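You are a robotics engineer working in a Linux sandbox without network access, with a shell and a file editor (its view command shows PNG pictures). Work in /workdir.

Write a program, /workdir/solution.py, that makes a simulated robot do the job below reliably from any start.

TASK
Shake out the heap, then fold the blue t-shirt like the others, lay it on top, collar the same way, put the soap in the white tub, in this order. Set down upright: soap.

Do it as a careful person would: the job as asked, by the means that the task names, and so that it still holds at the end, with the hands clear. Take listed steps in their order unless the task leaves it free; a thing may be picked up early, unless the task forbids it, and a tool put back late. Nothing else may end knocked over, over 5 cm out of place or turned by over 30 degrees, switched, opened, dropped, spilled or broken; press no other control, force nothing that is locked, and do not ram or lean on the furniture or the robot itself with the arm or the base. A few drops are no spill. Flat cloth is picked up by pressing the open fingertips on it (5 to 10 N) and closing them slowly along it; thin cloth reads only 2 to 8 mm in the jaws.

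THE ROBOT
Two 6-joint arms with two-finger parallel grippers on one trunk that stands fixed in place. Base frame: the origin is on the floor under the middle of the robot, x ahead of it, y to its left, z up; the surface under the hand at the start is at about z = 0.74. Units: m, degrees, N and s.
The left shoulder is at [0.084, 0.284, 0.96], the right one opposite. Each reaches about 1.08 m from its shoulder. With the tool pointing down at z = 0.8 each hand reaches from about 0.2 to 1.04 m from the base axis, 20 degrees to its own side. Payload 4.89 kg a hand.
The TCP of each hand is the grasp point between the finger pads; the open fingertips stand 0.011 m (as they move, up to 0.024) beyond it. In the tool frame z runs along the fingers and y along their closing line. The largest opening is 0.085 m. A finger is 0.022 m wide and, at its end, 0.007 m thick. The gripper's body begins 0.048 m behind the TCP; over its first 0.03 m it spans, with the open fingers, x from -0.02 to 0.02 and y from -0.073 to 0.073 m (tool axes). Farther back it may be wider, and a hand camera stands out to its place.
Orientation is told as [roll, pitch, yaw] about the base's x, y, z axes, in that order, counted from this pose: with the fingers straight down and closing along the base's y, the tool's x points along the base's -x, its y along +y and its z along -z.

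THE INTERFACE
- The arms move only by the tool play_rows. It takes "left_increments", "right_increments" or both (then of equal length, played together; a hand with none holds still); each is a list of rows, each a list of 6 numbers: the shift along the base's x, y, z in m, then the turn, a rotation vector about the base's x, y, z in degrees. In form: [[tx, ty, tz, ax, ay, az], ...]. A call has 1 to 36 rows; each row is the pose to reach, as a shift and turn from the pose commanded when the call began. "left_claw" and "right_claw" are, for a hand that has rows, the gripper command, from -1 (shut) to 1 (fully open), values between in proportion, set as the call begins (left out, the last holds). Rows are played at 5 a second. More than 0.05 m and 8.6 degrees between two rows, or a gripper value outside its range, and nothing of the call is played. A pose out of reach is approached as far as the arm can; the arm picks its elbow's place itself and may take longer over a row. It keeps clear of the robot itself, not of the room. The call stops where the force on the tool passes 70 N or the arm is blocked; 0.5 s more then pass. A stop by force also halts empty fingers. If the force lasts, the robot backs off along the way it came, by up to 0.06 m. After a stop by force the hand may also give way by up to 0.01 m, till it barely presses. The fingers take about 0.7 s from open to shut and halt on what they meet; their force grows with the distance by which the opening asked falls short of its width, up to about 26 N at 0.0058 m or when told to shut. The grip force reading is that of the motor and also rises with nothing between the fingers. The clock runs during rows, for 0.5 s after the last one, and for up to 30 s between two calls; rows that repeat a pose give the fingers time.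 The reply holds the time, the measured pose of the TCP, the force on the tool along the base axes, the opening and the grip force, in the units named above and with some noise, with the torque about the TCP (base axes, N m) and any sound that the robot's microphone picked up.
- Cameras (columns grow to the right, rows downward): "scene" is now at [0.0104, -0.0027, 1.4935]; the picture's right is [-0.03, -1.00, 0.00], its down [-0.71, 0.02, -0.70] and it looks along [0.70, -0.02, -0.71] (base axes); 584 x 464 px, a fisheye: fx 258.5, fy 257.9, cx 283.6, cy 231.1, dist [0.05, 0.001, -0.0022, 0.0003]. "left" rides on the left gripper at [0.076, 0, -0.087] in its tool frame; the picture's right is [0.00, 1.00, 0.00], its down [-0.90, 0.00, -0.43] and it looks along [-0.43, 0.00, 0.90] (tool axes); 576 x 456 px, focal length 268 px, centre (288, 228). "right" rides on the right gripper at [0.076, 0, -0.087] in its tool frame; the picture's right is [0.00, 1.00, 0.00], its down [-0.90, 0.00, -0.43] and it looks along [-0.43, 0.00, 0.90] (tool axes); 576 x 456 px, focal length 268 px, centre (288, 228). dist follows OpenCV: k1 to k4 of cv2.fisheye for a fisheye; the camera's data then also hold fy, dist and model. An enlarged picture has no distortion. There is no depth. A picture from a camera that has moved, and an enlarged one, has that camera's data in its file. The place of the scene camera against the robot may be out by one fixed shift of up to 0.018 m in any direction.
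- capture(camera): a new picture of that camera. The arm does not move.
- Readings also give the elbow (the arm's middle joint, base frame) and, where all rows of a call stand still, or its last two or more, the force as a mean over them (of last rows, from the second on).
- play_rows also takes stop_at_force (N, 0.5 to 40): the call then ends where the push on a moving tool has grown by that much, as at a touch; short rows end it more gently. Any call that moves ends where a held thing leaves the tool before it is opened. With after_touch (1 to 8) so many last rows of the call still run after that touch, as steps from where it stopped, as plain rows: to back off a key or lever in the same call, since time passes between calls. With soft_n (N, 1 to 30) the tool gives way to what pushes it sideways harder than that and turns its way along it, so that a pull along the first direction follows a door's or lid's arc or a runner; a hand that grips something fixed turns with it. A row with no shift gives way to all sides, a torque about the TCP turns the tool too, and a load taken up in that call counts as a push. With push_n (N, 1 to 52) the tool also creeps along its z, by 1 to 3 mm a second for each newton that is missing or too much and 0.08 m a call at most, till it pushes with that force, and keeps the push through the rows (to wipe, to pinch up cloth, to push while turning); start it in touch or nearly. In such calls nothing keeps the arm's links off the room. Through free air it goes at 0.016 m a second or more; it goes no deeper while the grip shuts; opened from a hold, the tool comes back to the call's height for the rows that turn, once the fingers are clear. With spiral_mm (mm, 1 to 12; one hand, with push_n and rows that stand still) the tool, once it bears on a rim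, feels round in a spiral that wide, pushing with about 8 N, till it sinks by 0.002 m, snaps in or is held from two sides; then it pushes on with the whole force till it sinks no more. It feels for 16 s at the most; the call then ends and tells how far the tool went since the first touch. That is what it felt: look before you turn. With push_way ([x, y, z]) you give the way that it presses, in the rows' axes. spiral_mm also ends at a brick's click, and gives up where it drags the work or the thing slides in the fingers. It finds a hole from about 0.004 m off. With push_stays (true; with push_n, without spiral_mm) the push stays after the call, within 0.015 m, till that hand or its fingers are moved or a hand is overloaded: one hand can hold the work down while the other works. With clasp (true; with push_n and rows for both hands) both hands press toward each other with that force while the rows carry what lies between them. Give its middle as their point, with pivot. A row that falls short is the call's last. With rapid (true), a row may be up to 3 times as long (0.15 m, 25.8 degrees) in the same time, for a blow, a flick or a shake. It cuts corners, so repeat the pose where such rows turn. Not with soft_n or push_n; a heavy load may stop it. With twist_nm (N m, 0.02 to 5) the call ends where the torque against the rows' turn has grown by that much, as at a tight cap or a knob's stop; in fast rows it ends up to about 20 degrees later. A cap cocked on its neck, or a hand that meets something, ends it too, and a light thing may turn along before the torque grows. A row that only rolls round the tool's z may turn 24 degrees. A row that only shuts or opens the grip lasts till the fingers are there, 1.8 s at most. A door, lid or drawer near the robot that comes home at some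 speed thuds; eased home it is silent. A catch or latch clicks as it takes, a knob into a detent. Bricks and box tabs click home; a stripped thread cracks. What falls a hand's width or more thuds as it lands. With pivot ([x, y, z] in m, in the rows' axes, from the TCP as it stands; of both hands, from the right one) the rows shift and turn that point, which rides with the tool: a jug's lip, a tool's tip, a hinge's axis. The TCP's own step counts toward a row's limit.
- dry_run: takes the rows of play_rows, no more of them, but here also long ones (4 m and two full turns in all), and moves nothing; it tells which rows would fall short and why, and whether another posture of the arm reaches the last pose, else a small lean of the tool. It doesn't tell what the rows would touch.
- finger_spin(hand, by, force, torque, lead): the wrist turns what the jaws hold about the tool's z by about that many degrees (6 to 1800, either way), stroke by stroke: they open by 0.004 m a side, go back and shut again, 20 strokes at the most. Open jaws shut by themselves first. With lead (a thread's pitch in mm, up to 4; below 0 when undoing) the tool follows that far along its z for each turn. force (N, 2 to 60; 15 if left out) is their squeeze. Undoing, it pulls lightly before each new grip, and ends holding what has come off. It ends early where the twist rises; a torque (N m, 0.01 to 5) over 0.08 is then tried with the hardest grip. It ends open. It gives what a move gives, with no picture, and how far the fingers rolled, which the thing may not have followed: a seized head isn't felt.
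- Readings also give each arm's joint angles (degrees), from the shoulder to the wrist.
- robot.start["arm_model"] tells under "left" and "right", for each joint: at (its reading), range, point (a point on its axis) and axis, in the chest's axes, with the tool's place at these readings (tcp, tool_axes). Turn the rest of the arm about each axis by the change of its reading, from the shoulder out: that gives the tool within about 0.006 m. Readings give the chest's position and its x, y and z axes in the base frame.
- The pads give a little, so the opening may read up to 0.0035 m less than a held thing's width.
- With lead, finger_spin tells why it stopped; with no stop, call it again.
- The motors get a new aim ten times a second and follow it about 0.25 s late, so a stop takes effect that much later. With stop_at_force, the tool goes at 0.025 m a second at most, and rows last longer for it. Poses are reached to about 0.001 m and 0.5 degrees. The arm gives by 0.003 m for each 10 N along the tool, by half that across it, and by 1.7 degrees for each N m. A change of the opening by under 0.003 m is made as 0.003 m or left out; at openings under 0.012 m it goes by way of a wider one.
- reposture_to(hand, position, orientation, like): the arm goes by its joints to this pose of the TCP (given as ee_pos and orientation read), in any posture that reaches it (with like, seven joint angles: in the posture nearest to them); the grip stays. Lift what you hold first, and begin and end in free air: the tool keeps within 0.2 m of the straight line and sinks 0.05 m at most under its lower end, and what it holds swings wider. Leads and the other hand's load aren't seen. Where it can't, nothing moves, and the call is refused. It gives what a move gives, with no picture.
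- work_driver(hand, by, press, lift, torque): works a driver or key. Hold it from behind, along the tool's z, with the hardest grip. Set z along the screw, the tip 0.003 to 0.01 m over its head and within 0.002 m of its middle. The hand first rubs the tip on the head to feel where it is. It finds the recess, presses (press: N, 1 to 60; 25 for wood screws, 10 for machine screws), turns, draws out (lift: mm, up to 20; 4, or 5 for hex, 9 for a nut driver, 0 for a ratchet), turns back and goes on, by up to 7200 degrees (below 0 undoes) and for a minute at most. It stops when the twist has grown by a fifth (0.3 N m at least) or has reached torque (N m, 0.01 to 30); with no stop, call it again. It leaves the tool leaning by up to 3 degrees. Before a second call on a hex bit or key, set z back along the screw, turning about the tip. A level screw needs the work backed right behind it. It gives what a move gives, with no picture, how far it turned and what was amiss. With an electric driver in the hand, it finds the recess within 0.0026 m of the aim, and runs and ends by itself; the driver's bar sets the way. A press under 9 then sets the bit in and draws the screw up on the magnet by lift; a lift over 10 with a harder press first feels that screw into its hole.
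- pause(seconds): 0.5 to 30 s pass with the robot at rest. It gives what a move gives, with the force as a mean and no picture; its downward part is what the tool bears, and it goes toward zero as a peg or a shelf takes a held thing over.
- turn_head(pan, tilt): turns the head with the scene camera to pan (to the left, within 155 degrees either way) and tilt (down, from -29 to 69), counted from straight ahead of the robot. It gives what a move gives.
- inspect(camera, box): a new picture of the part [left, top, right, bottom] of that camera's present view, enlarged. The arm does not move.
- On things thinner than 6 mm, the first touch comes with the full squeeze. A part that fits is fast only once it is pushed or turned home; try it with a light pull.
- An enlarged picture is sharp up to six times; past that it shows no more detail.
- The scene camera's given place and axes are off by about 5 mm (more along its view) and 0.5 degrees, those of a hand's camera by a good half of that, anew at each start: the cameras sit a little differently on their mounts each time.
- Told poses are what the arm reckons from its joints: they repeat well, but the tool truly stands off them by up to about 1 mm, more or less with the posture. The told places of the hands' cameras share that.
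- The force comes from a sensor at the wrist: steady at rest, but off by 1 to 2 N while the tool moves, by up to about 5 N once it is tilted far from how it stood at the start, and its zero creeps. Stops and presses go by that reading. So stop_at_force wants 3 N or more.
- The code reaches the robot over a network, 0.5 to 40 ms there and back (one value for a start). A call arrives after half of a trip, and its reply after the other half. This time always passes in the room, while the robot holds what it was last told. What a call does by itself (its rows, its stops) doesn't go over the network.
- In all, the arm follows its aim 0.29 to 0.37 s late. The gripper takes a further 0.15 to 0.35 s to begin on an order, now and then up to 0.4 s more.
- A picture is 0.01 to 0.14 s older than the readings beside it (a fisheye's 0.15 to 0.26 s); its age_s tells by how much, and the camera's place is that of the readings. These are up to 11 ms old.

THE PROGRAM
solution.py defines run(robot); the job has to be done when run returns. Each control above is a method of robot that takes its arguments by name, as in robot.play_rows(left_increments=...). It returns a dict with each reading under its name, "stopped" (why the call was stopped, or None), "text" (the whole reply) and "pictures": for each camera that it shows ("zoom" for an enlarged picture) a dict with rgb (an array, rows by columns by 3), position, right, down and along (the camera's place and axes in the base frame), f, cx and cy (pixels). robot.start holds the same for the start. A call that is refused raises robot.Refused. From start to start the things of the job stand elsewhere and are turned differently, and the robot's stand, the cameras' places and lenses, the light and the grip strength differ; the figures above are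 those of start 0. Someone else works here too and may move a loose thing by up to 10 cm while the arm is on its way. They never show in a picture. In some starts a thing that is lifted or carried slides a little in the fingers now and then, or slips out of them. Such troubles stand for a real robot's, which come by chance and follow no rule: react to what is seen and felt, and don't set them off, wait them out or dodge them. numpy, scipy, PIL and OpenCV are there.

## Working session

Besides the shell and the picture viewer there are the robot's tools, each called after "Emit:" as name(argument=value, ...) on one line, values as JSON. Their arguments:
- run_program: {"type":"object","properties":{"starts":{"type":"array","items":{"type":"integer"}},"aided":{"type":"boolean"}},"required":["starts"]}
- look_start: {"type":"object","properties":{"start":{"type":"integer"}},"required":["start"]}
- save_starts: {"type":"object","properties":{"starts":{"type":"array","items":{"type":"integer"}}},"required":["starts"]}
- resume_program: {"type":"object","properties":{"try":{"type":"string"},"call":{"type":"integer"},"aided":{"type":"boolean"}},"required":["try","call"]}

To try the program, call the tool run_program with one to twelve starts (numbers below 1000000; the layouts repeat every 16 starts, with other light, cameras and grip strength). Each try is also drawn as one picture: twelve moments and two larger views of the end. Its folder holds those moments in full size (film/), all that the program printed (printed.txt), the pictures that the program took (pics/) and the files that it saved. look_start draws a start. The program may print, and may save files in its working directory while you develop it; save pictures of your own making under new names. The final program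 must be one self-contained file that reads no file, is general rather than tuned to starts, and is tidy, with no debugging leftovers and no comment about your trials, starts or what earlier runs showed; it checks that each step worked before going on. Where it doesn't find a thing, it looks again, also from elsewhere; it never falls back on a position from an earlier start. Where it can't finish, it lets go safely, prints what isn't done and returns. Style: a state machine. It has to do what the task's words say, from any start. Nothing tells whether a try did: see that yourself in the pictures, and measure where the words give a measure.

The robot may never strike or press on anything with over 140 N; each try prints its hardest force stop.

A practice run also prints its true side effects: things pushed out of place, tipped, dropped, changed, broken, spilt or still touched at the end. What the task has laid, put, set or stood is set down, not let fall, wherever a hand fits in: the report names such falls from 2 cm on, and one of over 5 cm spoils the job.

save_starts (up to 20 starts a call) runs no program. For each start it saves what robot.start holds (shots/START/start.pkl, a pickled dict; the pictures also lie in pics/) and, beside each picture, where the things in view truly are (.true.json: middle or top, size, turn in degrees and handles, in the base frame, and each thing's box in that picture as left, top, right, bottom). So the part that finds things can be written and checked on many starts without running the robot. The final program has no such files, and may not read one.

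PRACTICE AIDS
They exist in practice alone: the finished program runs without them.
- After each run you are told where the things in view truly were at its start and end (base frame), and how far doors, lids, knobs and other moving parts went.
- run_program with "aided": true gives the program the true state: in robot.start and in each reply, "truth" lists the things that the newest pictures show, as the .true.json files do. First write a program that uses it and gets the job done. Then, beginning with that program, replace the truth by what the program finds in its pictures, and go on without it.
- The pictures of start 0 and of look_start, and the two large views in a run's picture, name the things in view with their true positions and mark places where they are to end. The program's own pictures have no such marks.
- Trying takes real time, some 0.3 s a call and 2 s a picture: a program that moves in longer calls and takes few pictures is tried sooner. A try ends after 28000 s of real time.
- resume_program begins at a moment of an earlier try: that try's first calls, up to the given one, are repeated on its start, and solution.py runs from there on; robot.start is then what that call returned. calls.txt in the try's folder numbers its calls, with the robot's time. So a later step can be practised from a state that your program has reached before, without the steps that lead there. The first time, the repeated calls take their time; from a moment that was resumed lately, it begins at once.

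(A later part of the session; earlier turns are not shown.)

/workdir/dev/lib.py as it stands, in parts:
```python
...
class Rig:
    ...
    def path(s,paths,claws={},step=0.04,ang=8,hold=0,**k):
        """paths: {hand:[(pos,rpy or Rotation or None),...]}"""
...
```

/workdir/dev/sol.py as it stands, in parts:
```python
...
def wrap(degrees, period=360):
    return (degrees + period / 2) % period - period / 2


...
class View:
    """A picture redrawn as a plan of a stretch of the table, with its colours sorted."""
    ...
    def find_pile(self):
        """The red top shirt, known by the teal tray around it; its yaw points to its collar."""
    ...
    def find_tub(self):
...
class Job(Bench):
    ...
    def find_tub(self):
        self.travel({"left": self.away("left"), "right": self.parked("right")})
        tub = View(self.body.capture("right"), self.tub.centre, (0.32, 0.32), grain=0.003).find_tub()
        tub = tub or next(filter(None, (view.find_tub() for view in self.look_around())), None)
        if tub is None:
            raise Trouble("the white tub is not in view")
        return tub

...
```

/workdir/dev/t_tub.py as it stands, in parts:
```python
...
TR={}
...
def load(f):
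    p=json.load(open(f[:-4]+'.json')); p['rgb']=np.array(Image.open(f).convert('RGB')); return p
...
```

View /workdir/dev/v/a.png

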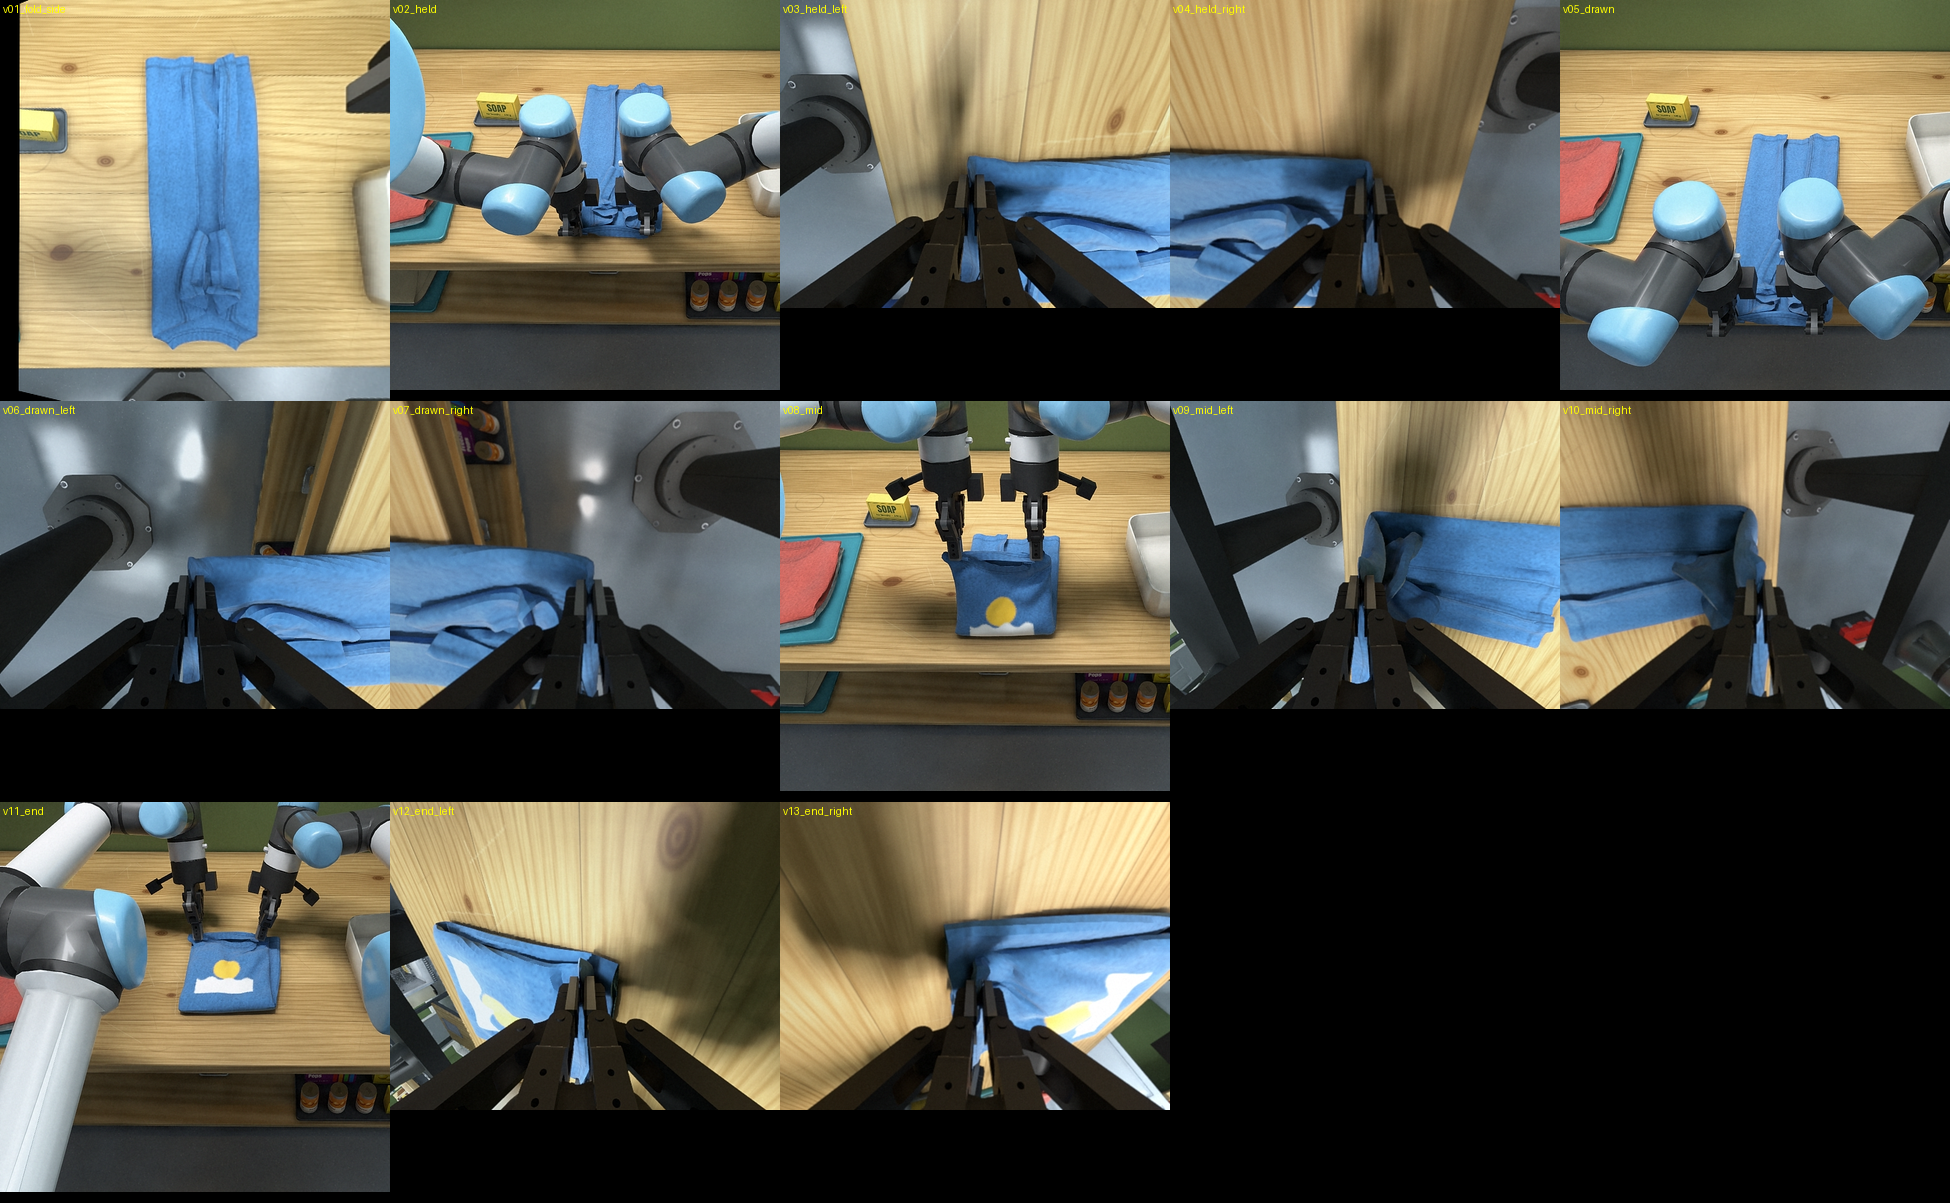

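```bash
cd /workdir; cat > dev/t_pile.py <<'E'
import sys; sys.path.insert(0,'/workdir/dev')
from t_tub import *
ims=[]
for f in sorted(glob.glob('/workdir/runs/03[01]_start*/pics/006_zoom.png')):
    n=int(re.search(r'start(\d+)',f).group(1)); t=TR[n%16]['folded red t-shirt']; c=np.array(t['centre'][:2]); p=load(f)
    v=m.View(p,c,(0.2,0.2),grain=0.001); b=v.find_pile()
    print(n,b and ((b.centre-c).round(3),np.round(b.size,3),round(m.wrap(b.yaw-t['yaw']-90),1)),t['size'])
    if n in(60,44):
        k=np.zeros_like(v.rgb); k[v.wood]=(200,120,0); k[v.white]=255; k[v.red]=(255,0,0); k[v.teal]=(0,150,150); k[v.blue]=(0,0,255); ims.append(np.vstack([v.rgb,k]))
for f in ['/workdir/runs/031_start51/pics/003_scene.png']:
    n=51; t=TR[n%16]['folded red t-shirt']; c=np.array(t['centre'][:2]); p=load(f)
    v=m.View(p,(0.75,0.05),(0.45,0.8),grain=0.003); print(v.find_pile(),v.find_tub())
    k=np.zeros_like(v.rgb); k[v.wood]=(200,120,0); k[v.white]=255; k[v.red]=(255,0,0); k[v.teal]=(0,150,150); k[v.blue]=(0,0,255); ims.append(np.array(Image.fromarray(np.vstack([v.rgb,k])).resize((710,800))))
Image.fromarray(np.hstack(ims)).save('/workdir/dev/v/m.png')
E
python3 dev/t_pile.py
```

```text
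32 (array([-0.002, -0.002]), array([0.234, 0.211, 0.015]), np.float64(-1.0)) [0.215, 0.244, 0.021]
33 (array([-0.001, -0.003]), array([0.234, 0.211, 0.015]), np.float64(-1.4)) [0.215, 0.244, 0.021]
34 (array([-0.002, -0.002]), array([0.233, 0.21 , 0.015]), np.float64(-0.9)) [0.215, 0.244, 0.021]
35 (array([-0.008,  0.002]), array([0.232, 0.209, 0.015]), np.float64(-0.6)) [0.215, 0.244, 0.021]Traceback (most recent call last):
  File "/workdir/dev/t_pile.py", line 5, in <module>
    n=int(re.search(r'start(\d+)',f).group(1)); t=TR[n%16]['folded red t-shirt']; c=np.array(t['centre'][:2]); p=load(f)
                                                  ~~~~~~~~^^^^^^^^^^^^^^^^^^^^^^
KeyError: 'folded red t-shirt'
```

View /workdir/dev/v/m.png

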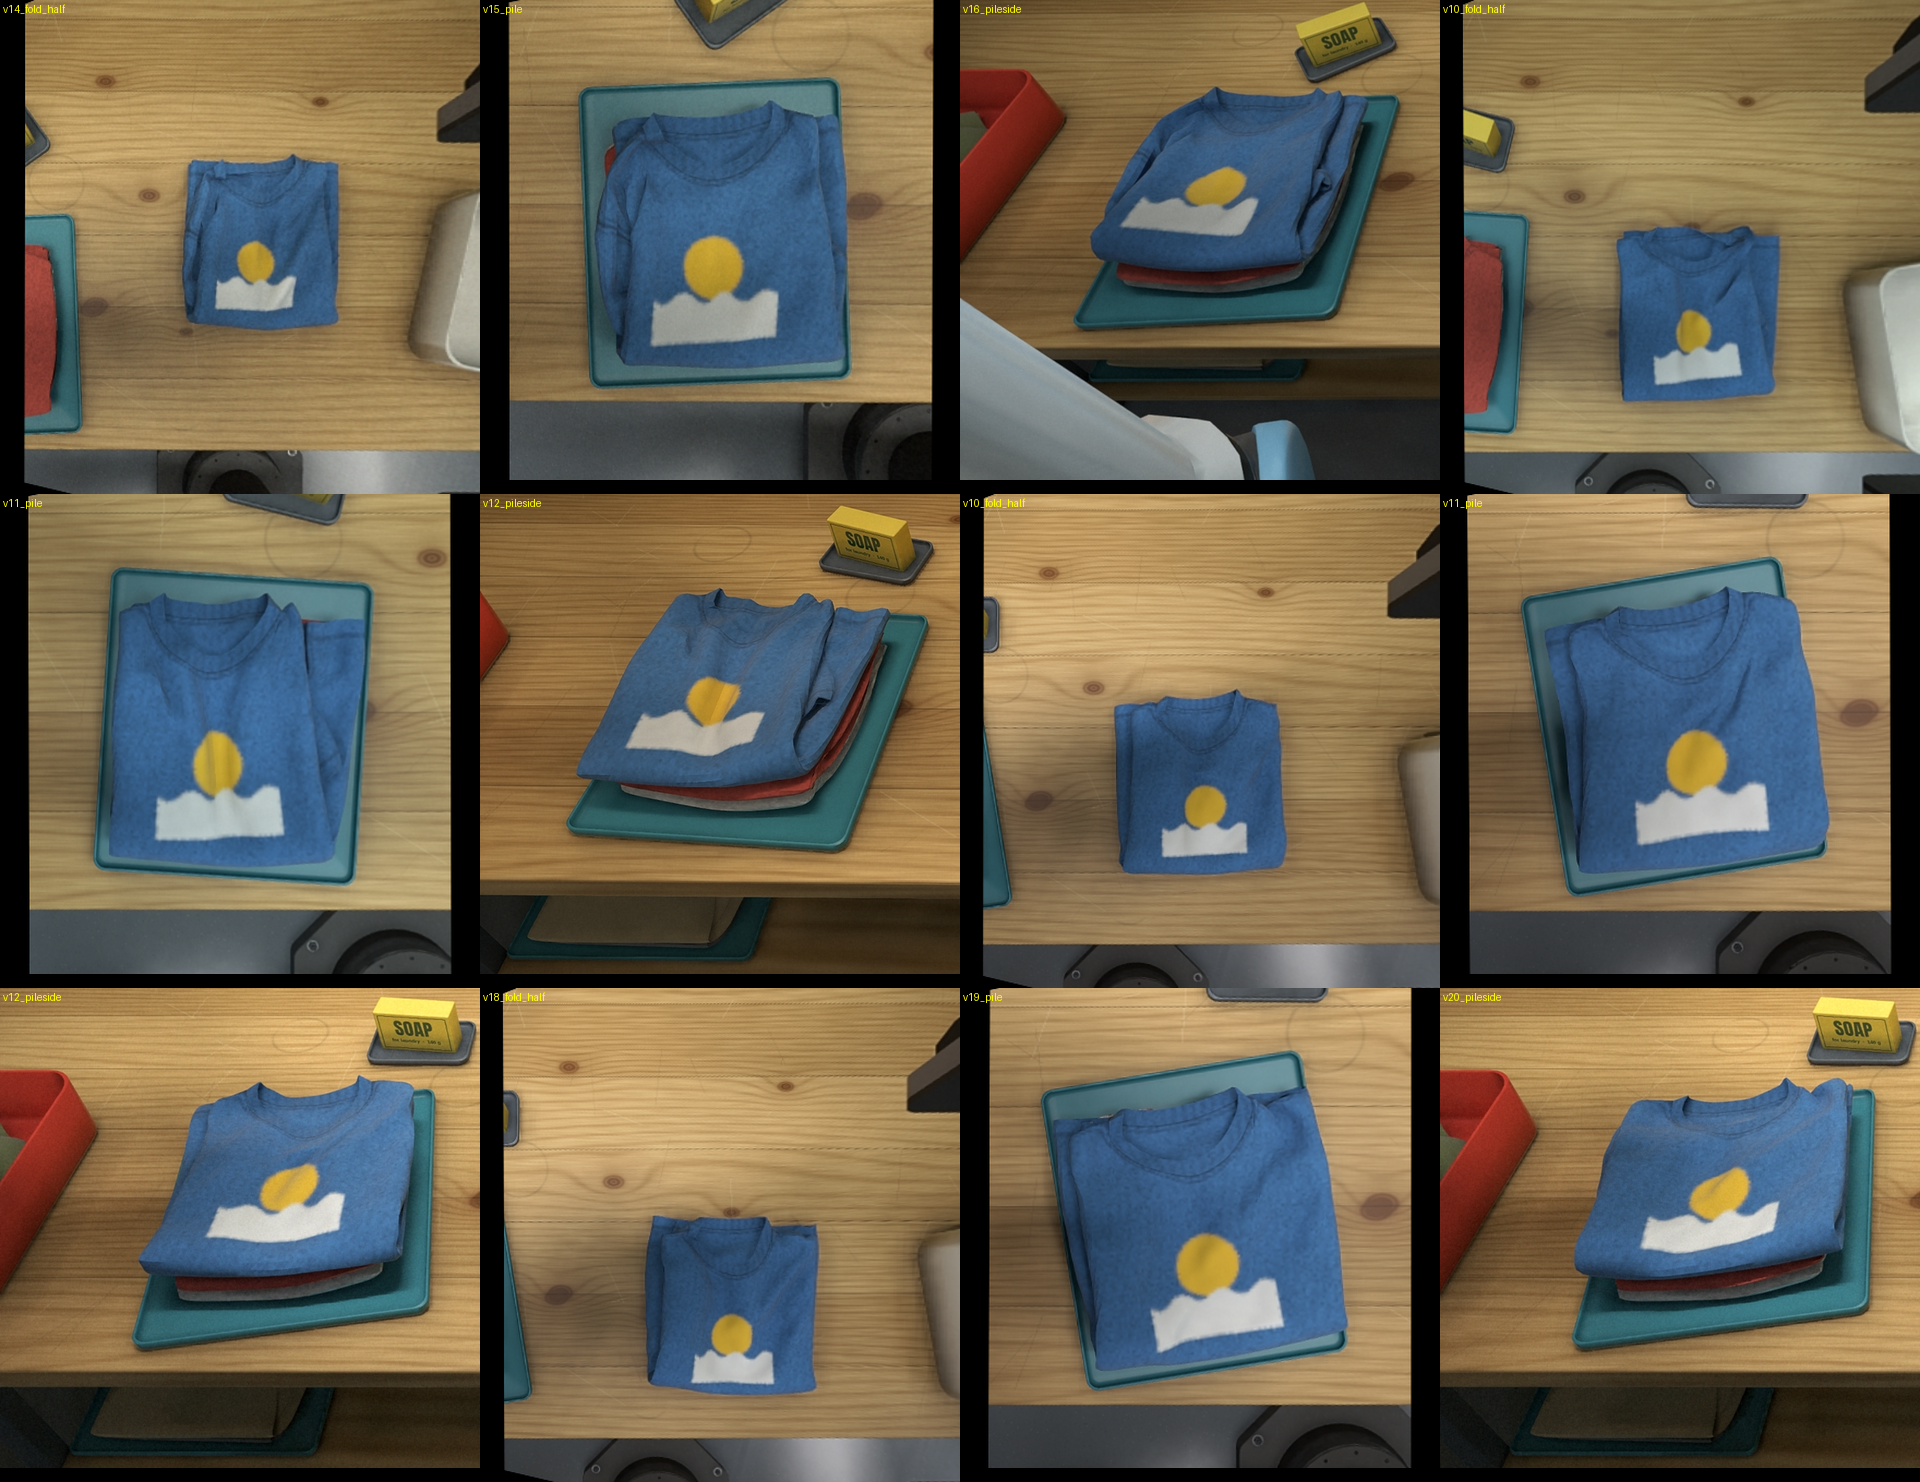

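```bash
cd /workdir; wc -l dev/parts/*; cat dev/parts/10_geometry.py dev/parts/20_body.py
```

```text
  167 dev/parts/10_geometry.py
  154 dev/parts/20_body.py
  196 dev/parts/30_sight.py
  153 dev/parts/40_shirt.py
  185 dev/parts/50_work.py
  211 dev/parts/60_job.py
  147 dev/parts/70_fold.py
   92 dev/parts/80_soap.py
    2 dev/parts/90_run.py
 1307 total
"""Shake out the blue t-shirt, fold it, lay it on the pile and put the soap in the white tub.

Places are in the base frame (m, degrees); a height is counted from the table top.
A hand's pose is [x, y, height, yaw, lean x, lean y]: where its shut fingertips are,
its turn about the fingers, and how far and which way the fingers point off plumb.
"""
from contextlib import suppress
from dataclasses import dataclass, replace
from functools import cache, partial
from itertools import product, takewhile

import cv2
import numpy as np
from scipy.ndimage import gaussian_filter1d, map_coordinates, maximum_filter1d
from scipy.optimize import least_squares

HANDS = ("left", "right")
SIDE = {"left": 1, "right": -1}
OTHER = {"left": "right", "right": "left"}
TABLE_Z = 0.74
TABLE_DEPTH = 0.7
UP = np.array([0.0, 0.0, 1.0])
AHEAD = np.array([1.0, 0.0])

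TIP = 0.024                                   # shut fingertips beyond the TCP
WIDE = 0.085                                  # largest opening
EMPTY = 0.0009                                # shut jaws that read less hold nothing
OUTWARD_YAW = {"left": -90, "right": 90}      # jaws closing along x, camera outward
MIDDLE_YAW = {"left": -16, "right": 35}       # middle of the wrist's range
ARM_GAP = 0.04                                # least room planned between the two arms
CLEAR = 0.11                                  # height at which fingertips pass over everything

SHIRT_LENGTH, NECK_WIDTH, SHIRT_AREA = 0.488, 0.116, 0.181
SUN_DEPTH = 0.143                             # from the collar's tips to the middle of the print


class Trouble(Exception):
    """A step did not go as planned."""


# ---------------------------------------------------------------- geometry

def length(v):
    return np.linalg.norm(v, axis=-1)


def unit(v):
    v = np.asarray(v, float)
    return v / (length(v)[..., None] + 1e-12)


def perp(v):
    """The vector turned a quarter turn to the left."""
    return np.stack([-v[..., 1], v[..., 0]], -1)


def heading(degrees):
    return np.stack([np.cos(np.radians(degrees)), np.sin(np.radians(degrees))], -1)


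def angle_of(v):
    return np.degrees(np.arctan2(v[..., 1], v[..., 0]))


def wrap(degrees, period=360):
    return (degrees + period / 2) % period - period / 2


def turn_to_level(left, right):
    """The turn that brings two places level with each other, the first on the left."""
    return wrap(90 - angle_of(left - right))


def at(xy, height):
    return np.array([xy[0], xy[1], TABLE_Z + height])


def spin(x, y, z):
    """The matrix of a rotation vector in degrees."""
    return cv2.Rodrigues(np.radians([x, y, z], dtype=float))[0]


def spin_vector(matrix):
    return np.degrees(cv2.Rodrigues(matrix)[0].ravel())


def pose(xy, height, yaw, lean=(0, 0)):
    return np.array([xy[0], xy[1], height, yaw, lean[0], lean[1]], float)


def raised(p, height):
    return pose(p, height, p[3], p[4:])


def shifted(p, by, rise=0.0):
    return pose(p[:2] + by, p[2] + rise, p[3], p[4:])


def backed(p, by):
    """The pose drawn back along the fingers."""
    back = by * rotation(p)[:, 2]
    return shifted(p, back[:2], back[2])


def arc(start, goal, height, end, lean):
    """Poses that turn pinched cloth over onto the goal; the fingers end pointing back at the crease."""
    step = goal - start[:2]
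    return [pose(start[:2] + step * (t + np.sin(np.pi * t / 2) ** 2) / 2, height * np.sin(np.pi * t) + end * t,
                 start[3], (1 - t) * start[4:] - t * lean * unit(step)) for t in np.linspace(0, 1, 7)[1:]]


def rotation(p):
    return spin(p[5], -p[4], 0) @ spin(0, 0, p[3])


def tool(p):
    """The TCP and the rotation of a pose."""
    turn = rotation(p)
    return at(p, p[2]) + TIP * turn[:, 2], turn


def hand_points(p, opening):
    """Outermost points of the fingers, the gripper, its camera and the wrist, as x, y, height."""
    slabs = [(-0.011, 0.011, opening / 2 + 0.007, 0.013 * (opening / WIDE) ** 2.3),
             (-0.018, 0.018, opening / 4 + 0.045, 0.055),
             (-0.02, 0.02, 0.073, 0.075),
             (-0.1, 0.04, 0.028, 0.095),
             (-0.1, 0.04, 0.04, 0.135),
             (-0.055, 0.055, 0.055, 0.21)]
    points = [(x, y, z) for back, front, half, z in slabs for x in (back, front) for y in np.linspace(-half, half, 5)]
    return p[:3] + np.array(points) @ rotation(p).T


@dataclass
class Box:
    """An upright box on the table; its length runs along its yaw."""
    size: tuple
    foot: float = 0.0
    centre: np.ndarray = None
    yaw: float = 0.0

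    @property
    def top(self):
        return self.foot + self.size[2]

    @property
    def axes(self):
        return heading(np.array([self.yaw, self.yaw + 90]))

    def corners(self):
        signs = np.array([(1, 1), (-1, 1), (-1, -1), (1, -1)])
        return self.centre + signs * self.size[:2] / 2 @ self.axes

    def distance(self, points):
        """How far each of the points (x, y, height) is outside; below zero inside."""
        flat = np.abs((points[:, :2] - self.centre) @ self.axes.T) - np.array(self.size[:2]) / 2
        out = np.c_[flat, points[:, 2] - self.top]
        return length(np.maximum(out, 0)) + np.minimum(out.max(1), 0)


TRAY = Box((0.30, 0.26, 0.012))
PILE = Box((0.24, 0.21, 0.015), foot=0.03)
TUB = Box((0.30, 0.23, 0.075))
DISH = Box((0.12, 0.07, 0.004))
SOAP = Box((0.09, 0.03, 0.056), foot=0.004)


# ---------------------------------------------------------------- the robot

class Arm:
    """Reach and outline of one arm, from the robot's own model."""

    def __init__(self, model, chest):
        joints = np.array(model["point"]) + chest
        axis = unit(model["axis"][1])
        fingers = np.array(model["tool_axes"][2])
        hand = np.array(model["tcp"]) + chest - joints[5]
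        self.base = joints[0]
        self.upper, self.fore = (length(v - (v @ axis) * axis)
                                 for v in (joints[3] - joints[1], joints[4] - joints[3]))
        self.offset = (joints[5] - joints[0]) @ axis
        self.hand = hand @ fingers
        self.link = length(hand - self.hand * fingers)

    def wrist(self, p):
        """The forearm's end, the two wrist bends and the TCP, seen from the shoulder."""
        tcp, turn = tool(p)
        x, y, z = turn[:, 2]
        outer = tcp + self.hand * turn[:, 2] - self.base
        pan = np.arctan2(outer[1], outer[0]) - np.arcsin(np.clip(self.offset / np.hypot(*outer[:2]), -1, 1))
        s, c = np.sin(pan), np.cos(pan)
        inner = outer - self.link * unit([c * z, s * z, -c * x - s * y])
        normal = np.array([-s, c, 0])
        return inner - (inner @ normal) * normal, inner, outer, tcp - self.base

    def slack(self, p):
        """How much reach is left at this pose."""
        return self.upper + self.fore - length(self.wrist(p)[0])

    def fit(self, p):
        """The same fingertip place, with the fingers leaning outward as far as the reach asks."""
        step = np.r_[0, 0, 0, 0, 2 * unit(p[:2] - self.base[:2])]
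        slack = self.slack(p)
        while slack < 0.01 and length(p[4:]) < 62:
            better = self.slack(p + step)
            if better <= slack:
                break
            p, slack = p + step, better
        return p

    def balls(self, p):
        """Balls that together fill the links and the hand, as x, y, z, radius."""
        fore, inner, outer, tcp = self.wrist(p)
        way, aside, turn = unit(fore), unit(inner - fore), rotation(p)
        span = min(length(fore), self.upper + self.fore - 1e-4)
        along = (self.upper ** 2 - self.fore ** 2 + span ** 2) / (2 * span)
        elbow = along * way + np.sqrt(self.upper ** 2 - along ** 2) * unit(UP - way * way[2])
        links = [(0.137 * aside, elbow + 0.137 * aside, 0.062), (elbow + 0.18 * aside, elbow, 0.058),
                 (elbow, fore, 0.041), (fore, inner, 0.04), (inner + 0.04 * unit(inner - outer), outer, 0.04),
                 (outer + 0.04 * turn[:, 2], tcp, 0.035), (tcp + turn @ (0, -0.06, 0.08), tcp + turn @ (0, 0.06, 0.08), 0.015),
                 (tcp + turn @ (-0.09, 0, 0.11), tcp + turn @ (0, 0, 0.11), 0.012)]
        return np.concatenate([np.linspace([*a + self.base, r], [*b + self.base, r], 2 + int(length(b - a) / 0.04))
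                               for a, b, r in links])


def room_between(a, b):
    return (length(a[:, None, :3] - b[:, :3]) - a[:, None, 3] - b[:, 3]).min()


class Body:
    """Moves the hands through poses and takes pictures."""

    def __init__(self, robot):
        self.robot = robot
        self.now = dict(robot.start)
        chest = np.array(robot.start["chest position"])
        self.arms = {h: Arm(robot.start["arm_model"][h], chest) for h in HANDS}

    def call(self, name, **arguments):
        try:
            reply = getattr(self.robot, name)(**arguments)
        except self.robot.Refused as refusal:
            raise Trouble(f"{name} was refused: {refusal}") from None
        self.now.update(reply)
        return reply

    def opening(self, hand):
        return self.now[hand + "_opening"]

    def pose(self, hand):
        roll, pitch, yaw = self.now[hand + "_orientation"]
        turn = spin(0, 0, yaw) @ spin(0, pitch, 0) @ spin(roll, 0, 0)
        fingers = -turn[:, 2]
        lean = unit(fingers[:2]) * np.degrees(np.arccos(np.clip(-fingers[2], -1, 1)))
        yaw = angle_of((spin(-lean[1], lean[0], 0) @ turn)[:2, 0])
        tip = self.now[hand + "_ee_pos"] + TIP * fingers
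        return pose(tip, tip[2] - TABLE_Z, MIDDLE_YAW[hand] + wrap(yaw - MIDDLE_YAW[hand]), lean)

    def gap(self, poses):
        """The room between the arms; a hand without a pose stays where it is."""
        return room_between(*(self.arms[h].balls(poses[h] if h in poses else self.pose(h)) for h in HANDS))

    def rows(self, paths, speed):
        """The poses of the hands, five a second, through the waypoints of their paths."""
        def between(a, b, pace):
            step = b - a
            far = (length(step[:, :3]) + TIP * np.radians(length(step[:, 4:]))).max()
            count = max(far / (0.199 * pace), length(step[:, 3:]).max() / (33 * max(pace, 0.25)), 0.5)
            return np.linspace(a, b, int(np.ceil(count)) + 1)[1:]

        count = max(map(len, paths.values()))
        keys = np.stack([[self.pose(h), *path, *path[-1:] * (count - len(path))] for h, path in paths.items()], 1)
        rows = [keys[0]]
        for a, b, pace in zip(keys, keys[1:], np.broadcast_to(speed, count)):
            for row in between(a, b, pace):
                fitted = np.array([self.arms[h].fit(p) for h, p in zip(paths, row)])
                rows.extend(between(rows[-1], fitted, 0.25 if pace <= 0.25 else 0.75))
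        return np.array(rows)

    def move(self, paths, speed=0.25, opening=None, rest=0, **options):
        """Plays the hands' paths together. Returns whether the touch that was asked for ended them."""
        rows = self.rows(paths, speed)
        rows = np.concatenate([rows, *[rows[-1:]] * rest])
        if np.max(speed) > 0.25:
            options["rapid"] = True
        for first in range(0, len(rows) - 1, 36):
            arguments = dict(options)
            for k, hand in enumerate(paths):
                origin, turn = tool(rows[first, k])
                arguments[hand + "_increments"] = [np.r_[p - origin, spin_vector(r @ turn.T)].tolist()
                                                   for p, r in map(tool, rows[first + 1:first + 37, k])]
                if first == 0 and opening is not None:
                    arguments[hand + "_claw"] = 2 * opening / WIDE - 1
            reply = self.call("play_rows", **arguments)
            if reply["stopped"] and "stop_at_force" in options and "arm" not in reply["stopped"]:
                return True
            if reply["stopped"] or any("out of reach" in key for key in reply):
                raise Trouble(f"a move ended early: {reply['stopped'] or 'out of reach'}")
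        return False

    def stay(self, hands, rows=1, opening=None, **options):
        """Holds the hands in place, to work the jaws or to press."""
        for hand in hands:
            options[hand + "_increments"] = [[0.0] * 6] * rows
            if opening is not None:
                options[hand + "_claw"] = 2 * opening / WIDE - 1
        self.call("play_rows", **options)

    def capture(self, camera):
        return self.call("capture", camera=camera)["pictures"][camera]

    def enlarge(self, camera, picture, centre, half):
        """A close picture of the stretch of table around a place, framed in a plain one."""
        corners = [at(centre + np.multiply(half, signs), h) for signs in product((-1, 1), repeat=2) for h in (0, 0.06)]
        pixels = project(picture, np.array(corners))
        limit = np.array(picture["rgb"].shape[1::-1])
        low = np.clip(pixels.min(0), 0, limit - 40)
        high = np.clip(pixels.max(0), low + 40, limit)
        return self.call("inspect", camera=camera, box=[int(v) for v in (*low, *high)])["pictures"]["zoom"]
```

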